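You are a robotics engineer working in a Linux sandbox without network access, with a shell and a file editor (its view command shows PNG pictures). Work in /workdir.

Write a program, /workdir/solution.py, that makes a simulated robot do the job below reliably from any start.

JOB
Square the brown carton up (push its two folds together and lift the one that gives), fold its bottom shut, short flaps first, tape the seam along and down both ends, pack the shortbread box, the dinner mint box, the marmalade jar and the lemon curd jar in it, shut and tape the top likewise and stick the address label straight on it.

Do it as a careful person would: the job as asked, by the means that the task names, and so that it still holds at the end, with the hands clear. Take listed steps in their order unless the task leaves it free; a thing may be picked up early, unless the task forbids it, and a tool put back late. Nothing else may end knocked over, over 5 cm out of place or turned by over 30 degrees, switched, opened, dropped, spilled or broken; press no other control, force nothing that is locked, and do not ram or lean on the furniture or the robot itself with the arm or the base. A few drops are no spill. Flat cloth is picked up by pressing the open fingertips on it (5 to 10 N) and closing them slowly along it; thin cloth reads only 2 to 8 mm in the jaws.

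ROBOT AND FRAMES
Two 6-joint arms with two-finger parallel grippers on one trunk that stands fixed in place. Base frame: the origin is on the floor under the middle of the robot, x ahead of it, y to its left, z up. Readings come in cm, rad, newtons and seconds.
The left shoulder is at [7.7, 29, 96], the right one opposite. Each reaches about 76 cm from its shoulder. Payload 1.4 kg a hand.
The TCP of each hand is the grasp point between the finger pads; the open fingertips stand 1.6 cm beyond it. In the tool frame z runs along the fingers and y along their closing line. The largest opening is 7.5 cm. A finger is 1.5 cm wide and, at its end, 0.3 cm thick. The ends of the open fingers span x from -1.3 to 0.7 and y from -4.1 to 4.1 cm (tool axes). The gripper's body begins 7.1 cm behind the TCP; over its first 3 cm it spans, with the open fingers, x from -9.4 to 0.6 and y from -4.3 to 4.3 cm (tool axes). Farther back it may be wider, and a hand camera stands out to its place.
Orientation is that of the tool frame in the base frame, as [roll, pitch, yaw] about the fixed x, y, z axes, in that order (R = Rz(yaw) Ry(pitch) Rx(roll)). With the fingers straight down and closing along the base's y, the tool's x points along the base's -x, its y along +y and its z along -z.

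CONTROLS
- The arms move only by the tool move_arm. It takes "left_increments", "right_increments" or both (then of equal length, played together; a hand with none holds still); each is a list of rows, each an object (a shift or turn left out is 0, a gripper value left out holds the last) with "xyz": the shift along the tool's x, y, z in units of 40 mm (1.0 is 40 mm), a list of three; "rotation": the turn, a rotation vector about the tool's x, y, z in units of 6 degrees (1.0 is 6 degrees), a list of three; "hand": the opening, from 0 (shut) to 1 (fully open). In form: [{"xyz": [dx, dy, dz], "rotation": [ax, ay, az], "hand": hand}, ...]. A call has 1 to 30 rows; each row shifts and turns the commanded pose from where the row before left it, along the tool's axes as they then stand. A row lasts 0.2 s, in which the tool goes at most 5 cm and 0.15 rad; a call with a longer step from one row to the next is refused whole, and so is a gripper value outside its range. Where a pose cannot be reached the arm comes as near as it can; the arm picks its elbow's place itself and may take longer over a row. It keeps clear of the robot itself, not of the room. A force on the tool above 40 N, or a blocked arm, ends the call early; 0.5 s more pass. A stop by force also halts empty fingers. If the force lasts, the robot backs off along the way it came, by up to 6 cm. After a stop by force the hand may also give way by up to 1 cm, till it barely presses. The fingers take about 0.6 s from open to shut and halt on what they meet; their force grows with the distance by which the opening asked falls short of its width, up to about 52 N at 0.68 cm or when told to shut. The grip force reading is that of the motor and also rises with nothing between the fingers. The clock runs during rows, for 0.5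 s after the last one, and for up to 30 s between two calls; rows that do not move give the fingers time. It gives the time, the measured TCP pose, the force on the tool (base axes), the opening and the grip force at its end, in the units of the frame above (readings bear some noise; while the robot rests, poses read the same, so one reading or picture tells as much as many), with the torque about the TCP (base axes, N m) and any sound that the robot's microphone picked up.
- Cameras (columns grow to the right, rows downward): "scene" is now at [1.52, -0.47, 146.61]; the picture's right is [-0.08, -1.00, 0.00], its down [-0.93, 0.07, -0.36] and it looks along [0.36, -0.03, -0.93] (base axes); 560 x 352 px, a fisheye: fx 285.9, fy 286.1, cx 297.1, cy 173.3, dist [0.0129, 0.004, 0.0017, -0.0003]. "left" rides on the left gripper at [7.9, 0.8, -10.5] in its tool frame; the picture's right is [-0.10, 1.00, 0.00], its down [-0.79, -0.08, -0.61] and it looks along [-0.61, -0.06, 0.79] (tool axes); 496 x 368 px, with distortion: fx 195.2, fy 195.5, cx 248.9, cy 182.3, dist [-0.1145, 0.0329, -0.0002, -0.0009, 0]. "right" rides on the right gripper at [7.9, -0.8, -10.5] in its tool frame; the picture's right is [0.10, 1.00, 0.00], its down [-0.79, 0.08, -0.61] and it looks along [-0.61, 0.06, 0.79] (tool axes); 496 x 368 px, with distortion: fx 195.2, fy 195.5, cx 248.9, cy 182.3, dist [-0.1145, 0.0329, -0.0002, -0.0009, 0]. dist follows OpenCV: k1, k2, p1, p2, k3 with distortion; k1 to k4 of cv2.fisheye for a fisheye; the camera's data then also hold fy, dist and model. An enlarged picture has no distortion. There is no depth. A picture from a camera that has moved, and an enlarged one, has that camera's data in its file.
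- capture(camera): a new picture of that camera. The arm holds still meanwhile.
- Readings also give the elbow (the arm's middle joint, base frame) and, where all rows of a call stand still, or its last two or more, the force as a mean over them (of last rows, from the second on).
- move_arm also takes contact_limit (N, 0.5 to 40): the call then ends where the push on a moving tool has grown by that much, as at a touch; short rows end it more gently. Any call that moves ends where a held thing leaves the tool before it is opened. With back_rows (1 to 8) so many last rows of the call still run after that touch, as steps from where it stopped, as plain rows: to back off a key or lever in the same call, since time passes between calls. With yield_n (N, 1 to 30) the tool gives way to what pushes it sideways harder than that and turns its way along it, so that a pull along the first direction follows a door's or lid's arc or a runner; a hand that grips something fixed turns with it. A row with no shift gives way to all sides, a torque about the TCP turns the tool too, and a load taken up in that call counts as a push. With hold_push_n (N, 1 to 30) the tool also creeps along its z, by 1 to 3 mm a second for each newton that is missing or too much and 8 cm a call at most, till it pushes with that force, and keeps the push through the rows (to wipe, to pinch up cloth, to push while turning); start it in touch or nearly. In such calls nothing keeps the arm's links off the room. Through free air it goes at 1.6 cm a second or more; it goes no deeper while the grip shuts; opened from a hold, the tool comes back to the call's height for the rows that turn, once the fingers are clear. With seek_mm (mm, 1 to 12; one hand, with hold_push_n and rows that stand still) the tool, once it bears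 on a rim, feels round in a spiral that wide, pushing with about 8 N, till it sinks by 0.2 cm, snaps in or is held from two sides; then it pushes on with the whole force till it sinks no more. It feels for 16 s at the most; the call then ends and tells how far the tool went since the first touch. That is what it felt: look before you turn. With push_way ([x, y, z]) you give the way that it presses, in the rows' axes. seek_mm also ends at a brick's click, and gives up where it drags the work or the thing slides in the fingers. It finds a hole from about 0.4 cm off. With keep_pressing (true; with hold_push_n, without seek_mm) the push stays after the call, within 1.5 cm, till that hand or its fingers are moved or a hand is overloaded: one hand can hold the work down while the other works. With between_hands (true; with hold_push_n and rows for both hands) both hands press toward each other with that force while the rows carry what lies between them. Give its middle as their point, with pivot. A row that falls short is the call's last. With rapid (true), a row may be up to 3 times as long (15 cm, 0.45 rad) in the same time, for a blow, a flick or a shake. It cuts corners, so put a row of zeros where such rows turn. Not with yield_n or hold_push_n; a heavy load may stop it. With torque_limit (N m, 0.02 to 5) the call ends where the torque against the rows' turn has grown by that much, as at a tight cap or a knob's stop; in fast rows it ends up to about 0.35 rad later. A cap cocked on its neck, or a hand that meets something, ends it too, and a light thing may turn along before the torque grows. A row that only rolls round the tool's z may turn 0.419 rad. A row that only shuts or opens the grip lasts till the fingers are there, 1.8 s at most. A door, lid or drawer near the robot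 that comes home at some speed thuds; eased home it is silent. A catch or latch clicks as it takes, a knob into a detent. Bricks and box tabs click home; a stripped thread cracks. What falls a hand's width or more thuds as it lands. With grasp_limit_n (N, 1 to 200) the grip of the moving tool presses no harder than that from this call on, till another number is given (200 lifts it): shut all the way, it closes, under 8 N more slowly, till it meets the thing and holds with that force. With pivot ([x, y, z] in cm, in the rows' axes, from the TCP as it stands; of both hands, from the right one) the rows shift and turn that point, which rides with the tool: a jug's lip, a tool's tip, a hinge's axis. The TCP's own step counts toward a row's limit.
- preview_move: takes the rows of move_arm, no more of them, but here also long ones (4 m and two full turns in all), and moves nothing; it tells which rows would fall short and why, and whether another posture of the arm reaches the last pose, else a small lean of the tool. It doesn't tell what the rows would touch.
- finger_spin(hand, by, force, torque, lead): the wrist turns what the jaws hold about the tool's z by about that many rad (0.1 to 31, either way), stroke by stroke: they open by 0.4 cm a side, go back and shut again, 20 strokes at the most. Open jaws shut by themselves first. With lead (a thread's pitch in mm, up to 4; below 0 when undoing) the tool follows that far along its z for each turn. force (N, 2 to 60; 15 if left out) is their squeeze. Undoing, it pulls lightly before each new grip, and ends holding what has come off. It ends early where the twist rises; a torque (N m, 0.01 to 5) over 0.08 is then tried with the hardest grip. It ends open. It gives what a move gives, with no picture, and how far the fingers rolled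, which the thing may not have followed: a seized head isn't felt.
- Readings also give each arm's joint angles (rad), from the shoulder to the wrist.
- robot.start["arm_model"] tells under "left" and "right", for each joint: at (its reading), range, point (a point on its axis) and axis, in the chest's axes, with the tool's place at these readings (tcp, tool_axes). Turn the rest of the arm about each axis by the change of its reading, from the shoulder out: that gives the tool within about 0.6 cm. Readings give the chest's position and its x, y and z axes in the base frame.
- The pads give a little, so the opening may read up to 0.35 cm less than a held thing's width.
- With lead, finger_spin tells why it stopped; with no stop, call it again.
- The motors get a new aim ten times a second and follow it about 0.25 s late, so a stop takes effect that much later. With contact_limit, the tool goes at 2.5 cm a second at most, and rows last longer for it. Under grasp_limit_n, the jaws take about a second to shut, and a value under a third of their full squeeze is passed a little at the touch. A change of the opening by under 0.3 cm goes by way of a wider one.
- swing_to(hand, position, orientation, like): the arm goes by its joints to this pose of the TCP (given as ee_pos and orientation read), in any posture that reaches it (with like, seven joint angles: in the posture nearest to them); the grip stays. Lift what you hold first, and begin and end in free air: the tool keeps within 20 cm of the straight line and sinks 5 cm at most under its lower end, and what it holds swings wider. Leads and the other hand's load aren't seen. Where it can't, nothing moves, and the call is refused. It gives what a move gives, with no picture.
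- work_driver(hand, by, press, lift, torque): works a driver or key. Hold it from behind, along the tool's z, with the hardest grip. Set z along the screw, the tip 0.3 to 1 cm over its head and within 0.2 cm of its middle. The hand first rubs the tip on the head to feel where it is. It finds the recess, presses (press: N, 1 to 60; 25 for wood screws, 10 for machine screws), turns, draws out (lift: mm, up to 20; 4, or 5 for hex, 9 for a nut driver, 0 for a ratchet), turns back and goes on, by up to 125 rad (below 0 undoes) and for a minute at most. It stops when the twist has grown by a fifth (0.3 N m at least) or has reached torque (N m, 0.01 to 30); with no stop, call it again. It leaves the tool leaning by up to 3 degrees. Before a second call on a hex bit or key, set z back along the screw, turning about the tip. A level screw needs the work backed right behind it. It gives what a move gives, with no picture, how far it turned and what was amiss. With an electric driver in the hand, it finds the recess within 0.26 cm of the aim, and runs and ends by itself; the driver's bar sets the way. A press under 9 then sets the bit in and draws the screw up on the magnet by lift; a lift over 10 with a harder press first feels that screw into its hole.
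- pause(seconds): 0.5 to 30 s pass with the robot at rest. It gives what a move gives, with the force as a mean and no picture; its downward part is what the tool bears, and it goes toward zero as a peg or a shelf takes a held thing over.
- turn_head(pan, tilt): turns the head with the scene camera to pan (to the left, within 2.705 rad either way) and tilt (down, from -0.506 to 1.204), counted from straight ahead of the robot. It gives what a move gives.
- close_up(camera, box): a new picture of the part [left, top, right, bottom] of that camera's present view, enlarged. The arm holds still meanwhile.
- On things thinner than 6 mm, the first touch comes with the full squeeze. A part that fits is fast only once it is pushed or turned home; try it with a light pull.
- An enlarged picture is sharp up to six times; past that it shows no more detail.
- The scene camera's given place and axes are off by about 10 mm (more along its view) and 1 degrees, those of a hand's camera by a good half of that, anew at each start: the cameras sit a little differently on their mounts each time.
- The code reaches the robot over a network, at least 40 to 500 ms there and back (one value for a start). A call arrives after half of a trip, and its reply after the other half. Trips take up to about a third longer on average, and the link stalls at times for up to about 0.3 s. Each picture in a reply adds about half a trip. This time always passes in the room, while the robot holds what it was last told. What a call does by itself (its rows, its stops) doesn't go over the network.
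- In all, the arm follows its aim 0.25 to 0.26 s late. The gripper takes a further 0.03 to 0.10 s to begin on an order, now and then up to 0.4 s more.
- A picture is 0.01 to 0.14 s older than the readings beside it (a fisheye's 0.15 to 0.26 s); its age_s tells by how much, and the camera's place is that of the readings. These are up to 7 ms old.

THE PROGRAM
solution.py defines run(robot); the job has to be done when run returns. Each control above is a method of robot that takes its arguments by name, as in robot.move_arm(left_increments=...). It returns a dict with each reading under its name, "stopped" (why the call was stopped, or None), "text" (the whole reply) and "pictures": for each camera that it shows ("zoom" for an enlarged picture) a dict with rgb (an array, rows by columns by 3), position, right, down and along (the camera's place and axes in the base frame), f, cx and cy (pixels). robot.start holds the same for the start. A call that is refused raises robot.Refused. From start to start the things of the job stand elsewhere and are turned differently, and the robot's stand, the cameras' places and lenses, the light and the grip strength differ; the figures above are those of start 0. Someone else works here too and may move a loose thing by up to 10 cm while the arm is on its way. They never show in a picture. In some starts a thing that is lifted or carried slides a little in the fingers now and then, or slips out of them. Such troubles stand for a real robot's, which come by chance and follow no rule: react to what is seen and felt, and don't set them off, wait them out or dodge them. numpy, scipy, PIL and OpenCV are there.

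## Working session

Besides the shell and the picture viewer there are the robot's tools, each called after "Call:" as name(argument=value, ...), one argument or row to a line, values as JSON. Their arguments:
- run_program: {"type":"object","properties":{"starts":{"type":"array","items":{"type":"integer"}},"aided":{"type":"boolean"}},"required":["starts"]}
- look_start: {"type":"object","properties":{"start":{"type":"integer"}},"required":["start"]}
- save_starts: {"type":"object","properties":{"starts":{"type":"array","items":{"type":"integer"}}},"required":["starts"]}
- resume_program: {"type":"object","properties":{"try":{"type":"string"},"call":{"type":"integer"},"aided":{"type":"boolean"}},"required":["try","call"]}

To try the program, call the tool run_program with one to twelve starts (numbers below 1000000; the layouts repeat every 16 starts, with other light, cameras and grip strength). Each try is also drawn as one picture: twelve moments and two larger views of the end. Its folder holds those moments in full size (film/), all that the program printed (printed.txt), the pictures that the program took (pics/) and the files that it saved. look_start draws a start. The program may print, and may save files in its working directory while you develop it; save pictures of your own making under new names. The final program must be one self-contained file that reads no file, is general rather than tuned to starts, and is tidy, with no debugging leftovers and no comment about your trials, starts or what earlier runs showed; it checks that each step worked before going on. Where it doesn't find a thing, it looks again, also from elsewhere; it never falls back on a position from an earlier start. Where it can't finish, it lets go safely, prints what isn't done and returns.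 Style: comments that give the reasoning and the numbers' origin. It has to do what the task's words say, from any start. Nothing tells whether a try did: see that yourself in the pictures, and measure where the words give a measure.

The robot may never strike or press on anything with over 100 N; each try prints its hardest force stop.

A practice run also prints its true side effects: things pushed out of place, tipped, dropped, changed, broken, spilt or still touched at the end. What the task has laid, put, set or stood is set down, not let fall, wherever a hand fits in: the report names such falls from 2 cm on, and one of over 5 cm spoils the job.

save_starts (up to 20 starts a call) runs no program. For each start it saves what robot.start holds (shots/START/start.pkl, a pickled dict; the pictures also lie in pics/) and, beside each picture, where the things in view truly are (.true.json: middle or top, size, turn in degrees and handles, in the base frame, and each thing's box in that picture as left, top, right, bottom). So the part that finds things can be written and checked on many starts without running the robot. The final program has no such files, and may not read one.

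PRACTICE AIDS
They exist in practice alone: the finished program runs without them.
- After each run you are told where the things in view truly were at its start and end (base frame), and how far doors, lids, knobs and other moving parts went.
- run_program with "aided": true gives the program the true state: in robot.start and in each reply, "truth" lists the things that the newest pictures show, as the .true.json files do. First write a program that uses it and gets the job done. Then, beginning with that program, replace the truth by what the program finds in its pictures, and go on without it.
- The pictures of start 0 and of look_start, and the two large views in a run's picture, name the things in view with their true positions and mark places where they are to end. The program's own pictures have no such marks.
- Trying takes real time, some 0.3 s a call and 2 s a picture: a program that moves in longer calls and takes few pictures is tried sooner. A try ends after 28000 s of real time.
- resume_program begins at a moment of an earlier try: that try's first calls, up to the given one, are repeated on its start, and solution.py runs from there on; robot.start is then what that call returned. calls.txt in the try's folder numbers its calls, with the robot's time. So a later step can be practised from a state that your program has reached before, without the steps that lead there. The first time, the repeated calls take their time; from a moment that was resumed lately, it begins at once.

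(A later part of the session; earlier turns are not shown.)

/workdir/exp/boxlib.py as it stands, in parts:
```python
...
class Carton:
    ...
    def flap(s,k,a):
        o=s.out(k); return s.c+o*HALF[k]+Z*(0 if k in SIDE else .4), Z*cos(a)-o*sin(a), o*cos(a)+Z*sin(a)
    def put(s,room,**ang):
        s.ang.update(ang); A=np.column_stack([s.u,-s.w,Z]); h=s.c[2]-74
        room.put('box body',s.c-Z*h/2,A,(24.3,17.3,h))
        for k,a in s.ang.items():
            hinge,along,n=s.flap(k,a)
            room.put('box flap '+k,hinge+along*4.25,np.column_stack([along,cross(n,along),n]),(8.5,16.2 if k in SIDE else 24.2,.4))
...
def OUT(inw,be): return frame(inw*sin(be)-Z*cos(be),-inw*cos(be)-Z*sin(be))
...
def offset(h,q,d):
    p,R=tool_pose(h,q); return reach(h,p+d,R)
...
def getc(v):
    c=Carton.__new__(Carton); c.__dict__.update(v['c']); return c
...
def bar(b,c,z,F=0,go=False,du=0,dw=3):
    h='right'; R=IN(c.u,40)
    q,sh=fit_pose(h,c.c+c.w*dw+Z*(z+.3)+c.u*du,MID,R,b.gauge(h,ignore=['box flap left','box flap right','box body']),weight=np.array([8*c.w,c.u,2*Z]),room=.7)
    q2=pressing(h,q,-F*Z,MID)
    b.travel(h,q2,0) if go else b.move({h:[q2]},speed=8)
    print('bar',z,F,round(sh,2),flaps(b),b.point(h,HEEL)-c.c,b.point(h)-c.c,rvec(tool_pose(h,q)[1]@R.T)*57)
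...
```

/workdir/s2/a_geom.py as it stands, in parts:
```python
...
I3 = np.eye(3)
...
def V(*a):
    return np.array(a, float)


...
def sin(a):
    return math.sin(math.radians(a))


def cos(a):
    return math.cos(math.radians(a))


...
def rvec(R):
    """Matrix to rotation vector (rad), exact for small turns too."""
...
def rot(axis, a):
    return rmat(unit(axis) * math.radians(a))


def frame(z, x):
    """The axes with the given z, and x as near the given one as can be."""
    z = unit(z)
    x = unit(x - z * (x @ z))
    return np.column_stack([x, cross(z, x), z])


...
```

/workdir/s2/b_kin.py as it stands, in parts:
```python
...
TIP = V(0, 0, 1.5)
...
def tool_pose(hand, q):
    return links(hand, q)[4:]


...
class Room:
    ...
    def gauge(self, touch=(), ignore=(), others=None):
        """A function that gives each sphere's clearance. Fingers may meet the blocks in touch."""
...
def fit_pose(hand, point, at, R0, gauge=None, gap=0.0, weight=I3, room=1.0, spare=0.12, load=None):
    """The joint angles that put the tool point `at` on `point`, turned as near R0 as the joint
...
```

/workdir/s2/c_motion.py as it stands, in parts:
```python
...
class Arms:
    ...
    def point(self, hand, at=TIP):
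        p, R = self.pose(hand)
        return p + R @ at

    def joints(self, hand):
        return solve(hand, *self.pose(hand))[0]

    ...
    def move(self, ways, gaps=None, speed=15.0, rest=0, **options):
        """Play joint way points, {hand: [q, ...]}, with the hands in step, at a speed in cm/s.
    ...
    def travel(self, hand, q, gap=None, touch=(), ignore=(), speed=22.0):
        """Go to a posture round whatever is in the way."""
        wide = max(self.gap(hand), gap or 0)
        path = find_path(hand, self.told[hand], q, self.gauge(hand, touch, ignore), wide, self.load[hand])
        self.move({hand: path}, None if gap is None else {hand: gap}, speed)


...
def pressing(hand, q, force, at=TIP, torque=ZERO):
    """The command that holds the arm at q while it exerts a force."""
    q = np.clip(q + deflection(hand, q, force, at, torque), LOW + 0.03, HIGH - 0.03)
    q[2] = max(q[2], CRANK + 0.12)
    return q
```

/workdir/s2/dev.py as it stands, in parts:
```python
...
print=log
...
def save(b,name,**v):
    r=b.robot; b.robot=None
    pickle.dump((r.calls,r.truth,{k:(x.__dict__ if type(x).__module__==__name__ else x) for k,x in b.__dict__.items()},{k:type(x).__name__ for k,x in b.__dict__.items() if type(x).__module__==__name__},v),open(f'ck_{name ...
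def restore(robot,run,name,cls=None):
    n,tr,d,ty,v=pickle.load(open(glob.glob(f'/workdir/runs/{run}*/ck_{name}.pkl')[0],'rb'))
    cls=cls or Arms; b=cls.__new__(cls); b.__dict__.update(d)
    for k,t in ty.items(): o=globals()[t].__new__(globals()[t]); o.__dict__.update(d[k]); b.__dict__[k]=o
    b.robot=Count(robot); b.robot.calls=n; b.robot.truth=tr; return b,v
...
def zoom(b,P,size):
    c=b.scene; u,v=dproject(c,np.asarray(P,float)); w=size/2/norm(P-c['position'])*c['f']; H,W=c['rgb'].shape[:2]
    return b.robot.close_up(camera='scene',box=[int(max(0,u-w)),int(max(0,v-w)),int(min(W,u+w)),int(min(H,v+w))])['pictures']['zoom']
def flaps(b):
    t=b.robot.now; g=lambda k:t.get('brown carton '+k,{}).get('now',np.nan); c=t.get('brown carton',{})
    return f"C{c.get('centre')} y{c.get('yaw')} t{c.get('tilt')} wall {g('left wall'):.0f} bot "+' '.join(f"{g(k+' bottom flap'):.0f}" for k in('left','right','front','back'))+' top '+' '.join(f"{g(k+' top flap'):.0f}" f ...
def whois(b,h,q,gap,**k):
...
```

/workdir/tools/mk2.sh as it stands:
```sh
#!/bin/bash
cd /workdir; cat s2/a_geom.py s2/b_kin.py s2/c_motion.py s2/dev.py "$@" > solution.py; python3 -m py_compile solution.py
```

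```bash
cd /workdir; cat >> exp/boxlib.py <<'E'
def stroke(b,c,h,k,keys,R0,E=TIP,go=True,weight=I3):
    """keys: a, r, off, du, force along -n, force along -along"""
    R=R0
    for i,(a,r,off,du,Fn,Fr) in enumerate(keys):
        c.put(b.room,**{k:a}); hinge,along,n=c.flap(k,a); p=hinge+along*r+n*off+c.u*du
        touch=['box flap','box body']
        q,sh=fit_pose(h,p,E,R,b.gauge(h,touch=touch),room=2,weight=weight); R=tool_pose(h,q)[1]
        q2=pressing(h,q,-Fn*n-Fr*along,E)
        b.travel(h,q2,0,touch=['box flap '+k] if 0 else ()) if go and not i else b.move({h:[q2]},speed=8)
        print(k,a,round(sh,2),flaps(b),b.point(h,E)-p,rvec(R@R0.T)*57,whois(b,h,q,0,touch=touch))
E
cat > exp/e22.py <<'E'
def run(robot):
    b,v=restore(robot,'024','bar'); c=getc(v)
    bar(b,c,5,dw=-3); bar(b,c,5,du=.7); bar(b,c,1,8,du=.7); bar(b,c,0,9,du=.7); c.put(b.room,left=90,right=90)
    def hk(a):
        g=28-a*.3; F=.45/.085/sin(g+a); return (a,8.5,0,4,F*sin(g+a),F*cos(g+a))
    R=rot(c.w,-12)@OUT(c.w,0)
    stroke(b,c,'left','near',[(0,11,0,4,0,0),(0,8.5,0,4,0,0)]+[hk(a) for a in(0,10,20,30,40,48)],R,V(-7.3,0,-4.8),weight=np.array([4*c.u,c.w,2*Z]))
    zoom(b,c.c,45)
    b.move({'left':[offset('left',b.joints('left'),Z*4-c.w*3)]}); print(flaps(b))
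    stroke(b,c,'left','near',[(20,7.5,2,4,0,0),(25,7.5,.4,4,1,0),(45,7,.4,4,6,2),(65,5.5,.4,4,8,2)],rot(c.w,-25)@OUT(c.w,35))
    b.move({'right':[offset('right',b.joints('right'),Z*6-c.u*3)]}); print(flaps(b))
    stroke(b,c,'left','near',[(90,4.5,.4,4,10,0),(90,4.5,.4,4,18,0)],tool_pose('left',b.told['left'])[1],go=False)
    zoom(b,c.c,45); save(b,'near',c=c.__dict__)
    stroke(b,c,'right','far',[(0,7,3.5,-4,0,0),(0,7,1.2,-4,0,0),(10,7,.9,-4,5,0),(25,7,.6,-4,6,0),(45,6.5,.5,-4,6,1),(65,5.5,.4,-5,7,1),(90,4.5,.4,-6,9,0)],frame(-Z+.3*c.w+.35*c.u,-c.w))
    zoom(b,c.c,45)
    save(b,'long',c=c.__dict__)
E
tools/mk2.sh exp/boxlib.py exp/e22.py; python3 tools/dry2.py 0; sed 's/C\[.*top [^ ]* [^ ]* [^ ]* [^ ]*//; s/np.int64//g' tmp/log.txt | cut -c1-170
```

```text
dry ok 48 s 27 calls
bar 5 0 0.0  [-0.7  -6.38  6.3 ] [-4.64  4.75  7.17] [ 0. -0.  0.]
bar 5 0 0.0  [ 4.73 -3.73  6.51] [0.79 7.4  7.38] [ 0. -0.  0.]
bar 1 8 0.0  [ 4.62 -4.38  0.21] [0.6  6.75 0.34] [ 0.  0. -0.]
bar 0 9 0.0  [ 4.55 -4.46 -1.06] [ 0.52  6.67 -1.03] [ 0.  0. -0.]
near 0 0.0  [ 0.22  0.03 -0.13] [-5.33 -1.8  -0.32] [(2.0, 'arm', '((60), (63))'), (3.6, 'box flap near', '35')]
near 0 0.67  [ 0.21  0.03 -0.13] [ -9.76  12.53 -13.72] [(1.3, 'box flap near', '39'), (1.8, 'arm', '((60), (64))')]
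near 0 0.67  [ 1.94  2.09 -4.26] [ -9.76  12.53 -13.72] [(1.3, 'box flap near', '39'), (1.8, 'arm', '((60), (65))')]
near 10 0.7  [ 1.42  1.64 -3.63] [ -8.32   9.37 -20.21] [(1.3, 'box flap near', '39'), (1.9, 'arm', '((60), (65))')]
near 20 0.65  [ 1.    1.37 -3.22] [ -5.17   4.64 -26.57] [(1.3, 'box flap near', '39'), (1.9, 'arm', '((60), (65))')]
near 30 0.63  [ 0.7   1.17 -2.95] [ -3.06   2.67 -27.84] [(1.4, 'box flap near', '39'), (1.9, 'arm', '((60), (65))')]
near 40 0.6  [ 0.48  1.03 -2.77] [ -1.94   1.75 -30.1 ] [(1.4, 'box flap near', '39'), (1.8, 'arm', '((60), (66))')]
near 48 0.67  [ 0.3   0.95 -2.67] [  3.51  -3.58 -47.14] [(1.3, 'box flap near', '43'), (1.5, 'arm', '((31), (44))')]

near 20 0.0  [ 0.2   0.03 -0.13] [ 0.  0. -0.] [(6.1, 'arm', '((60), (62))'), (7.6, 'box flap near', '43')]
near 25 0.0  [ 0.59  0.41 -0.29] [-0.  0. -0.] [(4.6, 'arm', '((31), (56))'), (6.4, 'box flap near', '43')]
near 45 0.0  [ 0.22  2.47 -3.28] [-0.  0. -0.] [(2.4, 'arm', '((31), (56))'), (6.6, 'box flap near', '43')]
near 65 0.0  [-1.28  3.06 -4.85] [-0. -0. -0.] [(2.0, 'arm', '((31), (56))'), (6.8, 'box flap near', '47')]

near 90 0.0  [-2.28  2.47 -5.04] [ 0.  0. -0.] [(4.4, 'arm', '((31), (20))'), (6.4, 'box flap near', '47')]
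near 90 0.0  [-4.44  4.75 -8.36] [0. 0. 0.] [(4.4, 'arm', '((31), (20))'), (6.4, 'box flap near', '47')]
== ckpt near call 91 t 35.4
far 0 0.0  [ 0.2  -0.19  1.52] [ 3.11 -8.35 -3.11] [(4.8, 'box flap far', '44'), (6.1, 'arm', '((56), (60))')]
far 0 0.0  [ 0.2  -0.17  1.45] [ 3.11 -8.35 -3.11] [(4.8, 'arm', '((56), (60))'), (5.2, 'box flap far', '44')]
far 10 0.0  [-2.92 -0.81  0.27] [ 3.11 -8.35 -3.11] [(4.1, 'arm', '((56), (60))'), (5.4, 'box flap far', '44')]
far 25 0.0  [-3.56 -1.04 -0.49] [ 3.11 -8.35 -3.11] [(3.4, 'arm', '((56), (60))'), (5.6, 'box flap far', '44')]
far 45 0.0  [-2.9  -1.07 -1.19] [ 3.11 -8.35 -3.11] [(3.1, 'arm', '((56), (60))'), (5.4, 'box flap far', '44')]
far 65 0.0  [-2.41 -1.04 -1.64] [ 3.11 -8.35 -3.11] [(4.4, 'arm', '((56), (60))'), (5.2, 'box flap far', '44')]
far 90 0.0  [-1.65 -1.01 -2.11] [ 3.11 -8.35 -3.11] [(5.9, 'box flap near', '56'), (6.1, 'arm', '((56), (60))')]
== ckpt long call 99 t 48.4
```

```bash
cd /workdir; ls; ls exp s2 tools runs; wc -l s2/*.py exp/boxlib.py exp/e22.py; cat exp/e22.py
```

```text
__pycache__
exp
pics
runs
s2
shots
solution.py
src
start0
tmp
tools
exp:
boxlib.py
e1.py
e10.py
e11.py
e12.py
e13.py
e14.py
e15.py
e16.py
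e17.py
e18.py
e19.py
e2.py
e20.py
e21.py
e22.py
e3.py
e4.py
e5.py
e6.py
e7.py
e8.py
e9.py
gunlib.py
sqlib.py

runs:
002_start1
003_start5
004_start5
005_start0
006_start6
007_start5
008_start6
009_start6
010_start13
011_start13
012_start0
013_start0
014_start0
015_start0
016_start0
017_start0
018_start0
019_start0
020_start0
021_start0
022_start0
023_start0
024_start0
025_start0

s2:
a_geom.py
b_kin.py
c_motion.py
dev.py

tools:
dry.py
dry2.py
kin_fit.py
lay.py
mk.sh
mk2.sh
rect.py
sheet.py
tab.py
   79 s2/a_geom.py
  182 s2/b_kin.py
  107 s2/c_motion.py
   51 s2/dev.py
   87 exp/boxlib.py
   16 exp/e22.py
  522 total
def run(robot):
    b,v=restore(robot,'024','bar'); c=getc(v)
    bar(b,c,5,dw=-3); bar(b,c,5,du=.7); bar(b,c,1,8,du=.7); bar(b,c,0,9,du=.7); c.put(b.room,left=90,right=90)
    def hk(a):
        g=28-a*.3; F=.45/.085/sin(g+a); return (a,8.5,0,4,F*sin(g+a),F*cos(g+a))
    R=rot(c.w,-12)@OUT(c.w,0)
    stroke(b,c,'left','near',[(0,11,0,4,0,0),(0,8.5,0,4,0,0)]+[hk(a) for a in(0,10,20,30,40,48)],R,V(-7.3,0,-4.8),weight=np.array([4*c.u,c.w,2*Z]))
    zoom(b,c.c,45)
    b.move({'left':[offset('left',b.joints('left'),Z*4-c.w*3)]}); print(flaps(b))
    stroke(b,c,'left','near',[(20,7.5,2,4,0,0),(25,7.5,.4,4,1,0),(45,7,.4,4,6,2),(65,5.5,.4,4,8,2)],rot(c.w,-25)@OUT(c.w,35))
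    b.move({'right':[offset('right',b.joints('right'),Z*6-c.u*3)]}); print(flaps(b))
    stroke(b,c,'left','near',[(90,4.5,.4,4,10,0),(90,4.5,.4,4,18,0)],tool_pose('left',b.told['left'])[1],go=False)
    zoom(b,c.c,45); save(b,'near',c=c.__dict__)
    stroke(b,c,'right','far',[(0,7,3.5,-4,0,0),(0,7,1.2,-4,0,0),(10,7,.9,-4,5,0),(25,7,.6,-4,6,0),(45,6.5,.5,-4,6,1),(65,5.5,.4,-5,7,1),(90,4.5,.4,-6,9,0)],frame(-Z+.3*c.w+.35*c.u,-c.w))
    zoom(b,c.c,45)
    save(b,'long',c=c.__dict__)
```

```bash
cd /workdir; cat s2/a_geom.py s2/b_kin.py
```

```text
import math

import cv2
import numpy as np
from scipy.optimize import least_squares

# ---------------------------------------------------------------- geometry
# Lengths are in cm and forces in N. Angles are in degrees, except for joints.

X, Y, Z = np.eye(3)
I3 = np.eye(3)
ZERO = np.zeros(3)
norm = np.linalg.norm


def V(*a):
    return np.array(a, float)


def unit(v):
    return v / norm(v)


def cross(a, b):
    return V(a[1] * b[2] - a[2] * b[1], a[2] * b[0] - a[0] * b[2], a[0] * b[1] - a[1] * b[0])


def sin(a):
    return math.sin(math.radians(a))


def cos(a):
    return math.cos(math.radians(a))


def wrap(a, period=360):
    return (a + period / 2) % period - period / 2


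def heading(a):
    """The level direction at azimuth a."""
    return V(cos(a), sin(a), 0)


def azimuth(v):
    return math.degrees(math.atan2(v[1], v[0]))


def rmat(v):
    """Rotation vector (rad) to matrix."""
    return cv2.Rodrigues(np.array(v, float))[0]


def rvec(R):
    """Matrix to rotation vector (rad), exact for small turns too."""
    v = V(R[2, 1] - R[1, 2], R[0, 2] - R[2, 0], R[1, 0] - R[0, 1]) / 2
    s, c = norm(v), (np.trace(R) - 1) / 2
    if c < -0.99:
        return cv2.Rodrigues(R)[0].ravel()
    return v * (math.atan2(s, c) / s if s > 1e-9 else 1.0)


def rot(axis, a):
    return rmat(unit(axis) * math.radians(a))


def frame(z, x):
    """The axes with the given z, and x as near the given one as can be."""
    z = unit(z)
    x = unit(x - z * (x @ z))
    return np.column_stack([x, cross(z, x), z])


DOWN = frame(-Z, -X)


class Failed(Exception):
    """A step could not be done."""


# ---------------------------------------------------------------- the arms' model
# Link lengths and joint ranges are those of robot.start["arm_model"]. Its third
# joint is fixed, which leaves six: pan, three pitches, wrist yaw and roll.

SIDE = {'left': 1, 'right': -1}
OTHER = {'left': 'right', 'right': 'left'}
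LOW = V(-2.583, -1.536, 0.035, -1.536, 0.035, -2.059)
HIGH = V(3.019, 2.059, 3.054, 1.536, 3.107, 2.059)
UPPER, FORE, CRANK = 26.4, math.hypot(24.5, 6), math.atan2(6, 24.5)
WRIST = V(-4.4, 0, -16.63)          # where the yaw and roll axes meet, in tool axes
SPRING = V(80, 80, 80, 10, 10, 10)  # N m per rad by which a joint lags its command
TIP = V(0, 0, 1.5)


def solve(hand, p, R):
    """Joint angles for a TCP pose, and how far each is from its limit (rad, below 0 if past)."""
    s = SIDE[hand]
    w = p + R @ WRIST - V(6, 30 * s, 96)
    pan = math.atan2(w[1], w[0])
    ca, sa = math.cos(pan), math.sin(pan)
    (xx, _, zx), (xy, _, zy), (xz, _, zz) = ca * R[0] + sa * R[1], ca * R[1] - sa * R[0], R[2]
    yaw, pitch = math.asin(max(-1, min(1, zy))), math.atan2(-zx, -zz)
    ct, st, cb, sb = math.cos(pitch), math.sin(pitch), math.cos(yaw), math.sin(yaw)
    roll = math.atan2(-(st * sb * xx + cb * xy + ct * sb * xz), st * xz - ct * xx)
    r, h = math.hypot(w[0], w[1]) - 2 + 7.4 * st, w[2] + 7.4 * ct
    d = math.hypot(r, h)
    bend = math.acos(max(-1, min(1, (d * d - UPPER ** 2 - FORE ** 2) / (2 * UPPER * FORE))))
    lift = math.atan2(r, h) - math.atan2(FORE * math.sin(bend), UPPER + FORE * math.cos(bend))
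    elbow = bend + CRANK
    wrist = (pitch - lift - elbow) % (2 * math.pi) - math.pi
    q = V(-s * pan, lift, elbow, wrist, math.pi / 2 + s * yaw, s * roll)
    slack = np.minimum(q - LOW, HIGH - q)
    slack[2] = min(HIGH[2] - elbow, (UPPER + FORE - d) / 8)  # the straight elbow is a limit too
    return q, slack


def links(hand, q):
    """Shoulder, elbow and wrist-pitch points, the last link's axes, and the TCP pose."""
    s = SIDE[hand]
    R = rmat((0, 0, -s * q[0]))
    shoulder = V(6, 30 * s, 96) + 2 * R[:, 0]
    elbow = shoulder + UPPER * (R @ V(math.sin(q[1]), 0, math.cos(q[1])))
    knuckle = elbow + R @ rmat((0, q[1] + q[2] - math.pi / 2, 0)) @ V(24.5, 0, 6)
    link = R @ rmat((0, q[1] + q[2] + q[3] - math.pi, 0))
    R = link @ rmat((s * (q[4] - math.pi / 2), 0, 0)) @ rmat((0, 0, s * q[5])) @ DOWN
    return shoulder, elbow, knuckle, link, knuckle - 7.4 * link[:, 2] - R @ WRIST, R


def tool_pose(hand, q):
    return links(hand, q)[4:]


def jacobian(hand, q):
    """Tool shift (m) and turn (rad) per rad of each joint."""
    p, R = tool_pose(hand, q)
    moved = [tool_pose(hand, q + 1e-5 * e) for e in np.eye(6)]
    return np.array([np.r_[(p2 - p) / 100, rvec(R2 @ R.T)] for p2, R2 in moved]).T / 1e-5


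def deflection(hand, q, force, at=TIP, torque=ZERO):
    """The joints are springs: so far they must be told beyond q to exert a force at a tool point."""
    arm = tool_pose(hand, q)[1] @ at / 100
    return jacobian(hand, q).T @ np.r_[force, torque + cross(arm, force)] / SPRING


# The gripper as spheres (x, y, z, radius) in tool axes. A finger is a triangular plate: its
# edge on the camera's side is straight, the other slopes back to a heel. It thickens outward
# from 0.3 cm at the tip to 2.8 cm at its root.
FINGER_XZ = [(0.4, 1.3), (-0.5, 1.3), (0.3, 0), (-1.5, 0.1), (0.1, -1.4), (-2.4, -1.1), (-1.2, -2.4),
             (-0.2, -3), (-3.5, -2.5), (-2.4, -3.9), (-4.6, -3.9), (-0.6, -4.7), (-6, -5.4),
             (-0.8, -6.2), (-3.2, -6), (-8.1, -6.4)]
FINGER = np.array([(x, r, z, r) for x, z in FINGER_XZ for r in [0.15 + 0.16 * (1.6 - z)]])
PALM = np.array([(x, y, -8.3, 1.3) for x in (-8.2, -5.7, -3.1, -0.6) for y in (-3.1, -1, 1, 3.1)]
                + [(-4.4, 0, z, 3) for z in (-10.8, -13, -15)]
                + [(x, 0, -12, 0.7) for x in (-0.5, 1, 2.5, 4, 5.5)] + [(8.3, 0, -11.6, 2.1)])
N_FINGER = 2 * len(FINGER)


def spheres(hand, q, gap, load=None):
    """The whole arm as spheres in the base frame, the fingers first."""
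    shoulder, elbow, knuckle, link, p, R = links(hand, q)
    finger = FINGER + (0, gap / 2, 0, 0)
    tool = np.vstack([finger, finger * (1, -1, 1, 1), PALM] + ([] if load is None else [load]))
    tool[:, :3] = p + tool[:, :3] @ R.T
    wrist = knuckle + np.array([(0, 0, 0), (0, 0, -5), (3.5, 0, -5), (6.5, 0, -5)]) @ link.T
    fore = elbow + np.outer(np.linspace(0, 0.85, 7), knuckle - elbow)
    upper = shoulder + np.outer(np.linspace(0.4, 0.85, 4), elbow - shoulder)
    return np.vstack([tool, np.c_[np.vstack([wrist, fore, upper]), np.full(15, 4.0)]])


class Room:
    """Named blocks (middle, axes, size) that the arms keep clear of."""

    def __init__(self):
        # The robot's own deck and the pole that carries its head.
        self.blocks = {'deck': (V(4.5, 0, 84), I3, V(24, 86, 10)), 'pole': (V(-4, 0, 120), I3, V(6, 6, 70))}

    def put(self, name, middle, axes, size):
        self.blocks[name] = (middle, axes, V(*size))

    def drop(self, prefix):
        self.blocks = {k: v for k, v in self.blocks.items() if not k.startswith(prefix)}

    def gauge(self, touch=(), ignore=(), others=None):
        """A function that gives each sphere's clearance. Fingers may meet the blocks in touch."""
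        names = [k for k in self.blocks if not k.startswith(tuple(ignore))]
        middle, axes, size = (np.array([self.blocks[k][i] for k in names]) for i in range(3))
        free = np.array([k.startswith(tuple(touch)) for k in names])

        def clearance(s):
            d = np.abs((s[None, :, :3] - middle[:, None]) @ axes) - size[:, None] / 2
            d = norm(np.maximum(d, 0), axis=2) + np.minimum(d.max(2), 0)
            d[free, :N_FINGER] = 99
            d = d.min(0)
            if others is not None:
                d = np.minimum(d, (norm(s[:, None, :3] - others[:, :3], axis=2) - others[:, 3]).min(1))
            return d - s[:, 3]
        return clearance


def fit_pose(hand, point, at, R0, gauge=None, gap=0.0, weight=I3, room=1.0, spare=0.12, load=None):
    """The joint angles that put the tool point `at` on `point`, turned as near R0 as the joint
    limits (with `spare` rad left) and the obstacles (with `room` cm left) allow. `weight` says
    how much a turn about each of its rows counts. Also returns the worst shortfall."""
    def state(v):
        R = rmat(v) @ R0
        q, slack = solve(hand, point - R @ at, R)
        short = [10 * np.maximum(0, spare - slack)]
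        if gauge:
            short.append(np.maximum(0, room - gauge(spheres(hand, q, gap, load))))
        return q, np.concatenate(short)

    q, short = state(ZERO)
    if short.max() > 0:
        v = least_squares(lambda v: np.r_[weight @ v, 4 * state(v)[1]], ZERO, max_nfev=40, xtol=1e-4).x
        q, short = state(v)
    return q, short.max()


def find_path(hand, q0, q1, gauge, gap, load=None, room=2.0):
    """Way points in joint space from q0 to q1: straight if that is free, else by two random
    trees, shortened afterwards. A sphere that is nearer than `room` to something at either end
    may stay that near."""
    def clear(q):
        return gauge(spheres(hand, q, gap, load))

    c0, c1 = clear(q0), clear(q1)

    def free(q):
        near = [np.where(c < room, c - 0.25, room) + max(0, 6 * norm(q - e) - 2) for c, e in ((c0, q0), (c1, q1))]
        return q[2] > CRANK + 0.2 and np.all(clear(q) >= np.minimum(room, np.minimum(*near)))

    def edge(a, b):
        n = int(np.abs((b - a) * V(50, 50, 45, 28, 22, 14)).sum() / 2) + 2
        order = sorted(range(1, n), key=lambda k: -(k & -k))
        return all(free(a + (b - a) * k / n) for k in order)

    if edge(q0, q1):
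        return [q1]
    rng = np.random.default_rng(0)
    trees = [[[q0]], [[q1]]]
    for k in range(1500):
        mine, theirs = trees[k % 2], trees[1 - k % 2]
        aim = np.clip(q0 + (q1 - q0) * rng.random() + rng.normal(0, 0.25 + k / 1500, 6), LOW + 0.1, HIGH - 0.1)
        branch = min(mine, key=lambda b: norm(b[-1] - aim))
        q = branch[-1] + (aim - branch[-1]) * min(1, rng.uniform(0.15, 0.7) / norm(aim - branch[-1]))
        if not (free(q) and edge(branch[-1], q)):
            continue
        mine.append(branch + [q])
        for meet in sorted(theirs, key=lambda b: norm(b[-1] - q))[:2]:
            if edge(q, meet[-1]):
                path = mine[-1] + meet[::-1]
                path = path[::-1] if k % 2 else path
                for _ in range(40):
                    u, v = sorted(rng.uniform(0, len(path) - 1, 2))
                    a, b = (path[int(w)] + (path[int(w) + 1] - path[int(w)]) * (w % 1) for w in (u, v))
                    if int(u) < int(v) and edge(a, b):
                        path = path[:int(u) + 1] + [a, b] + path[int(v) + 1:]
                return path[1:]
    raise Failed(f'no free way for the {hand} arm')
```

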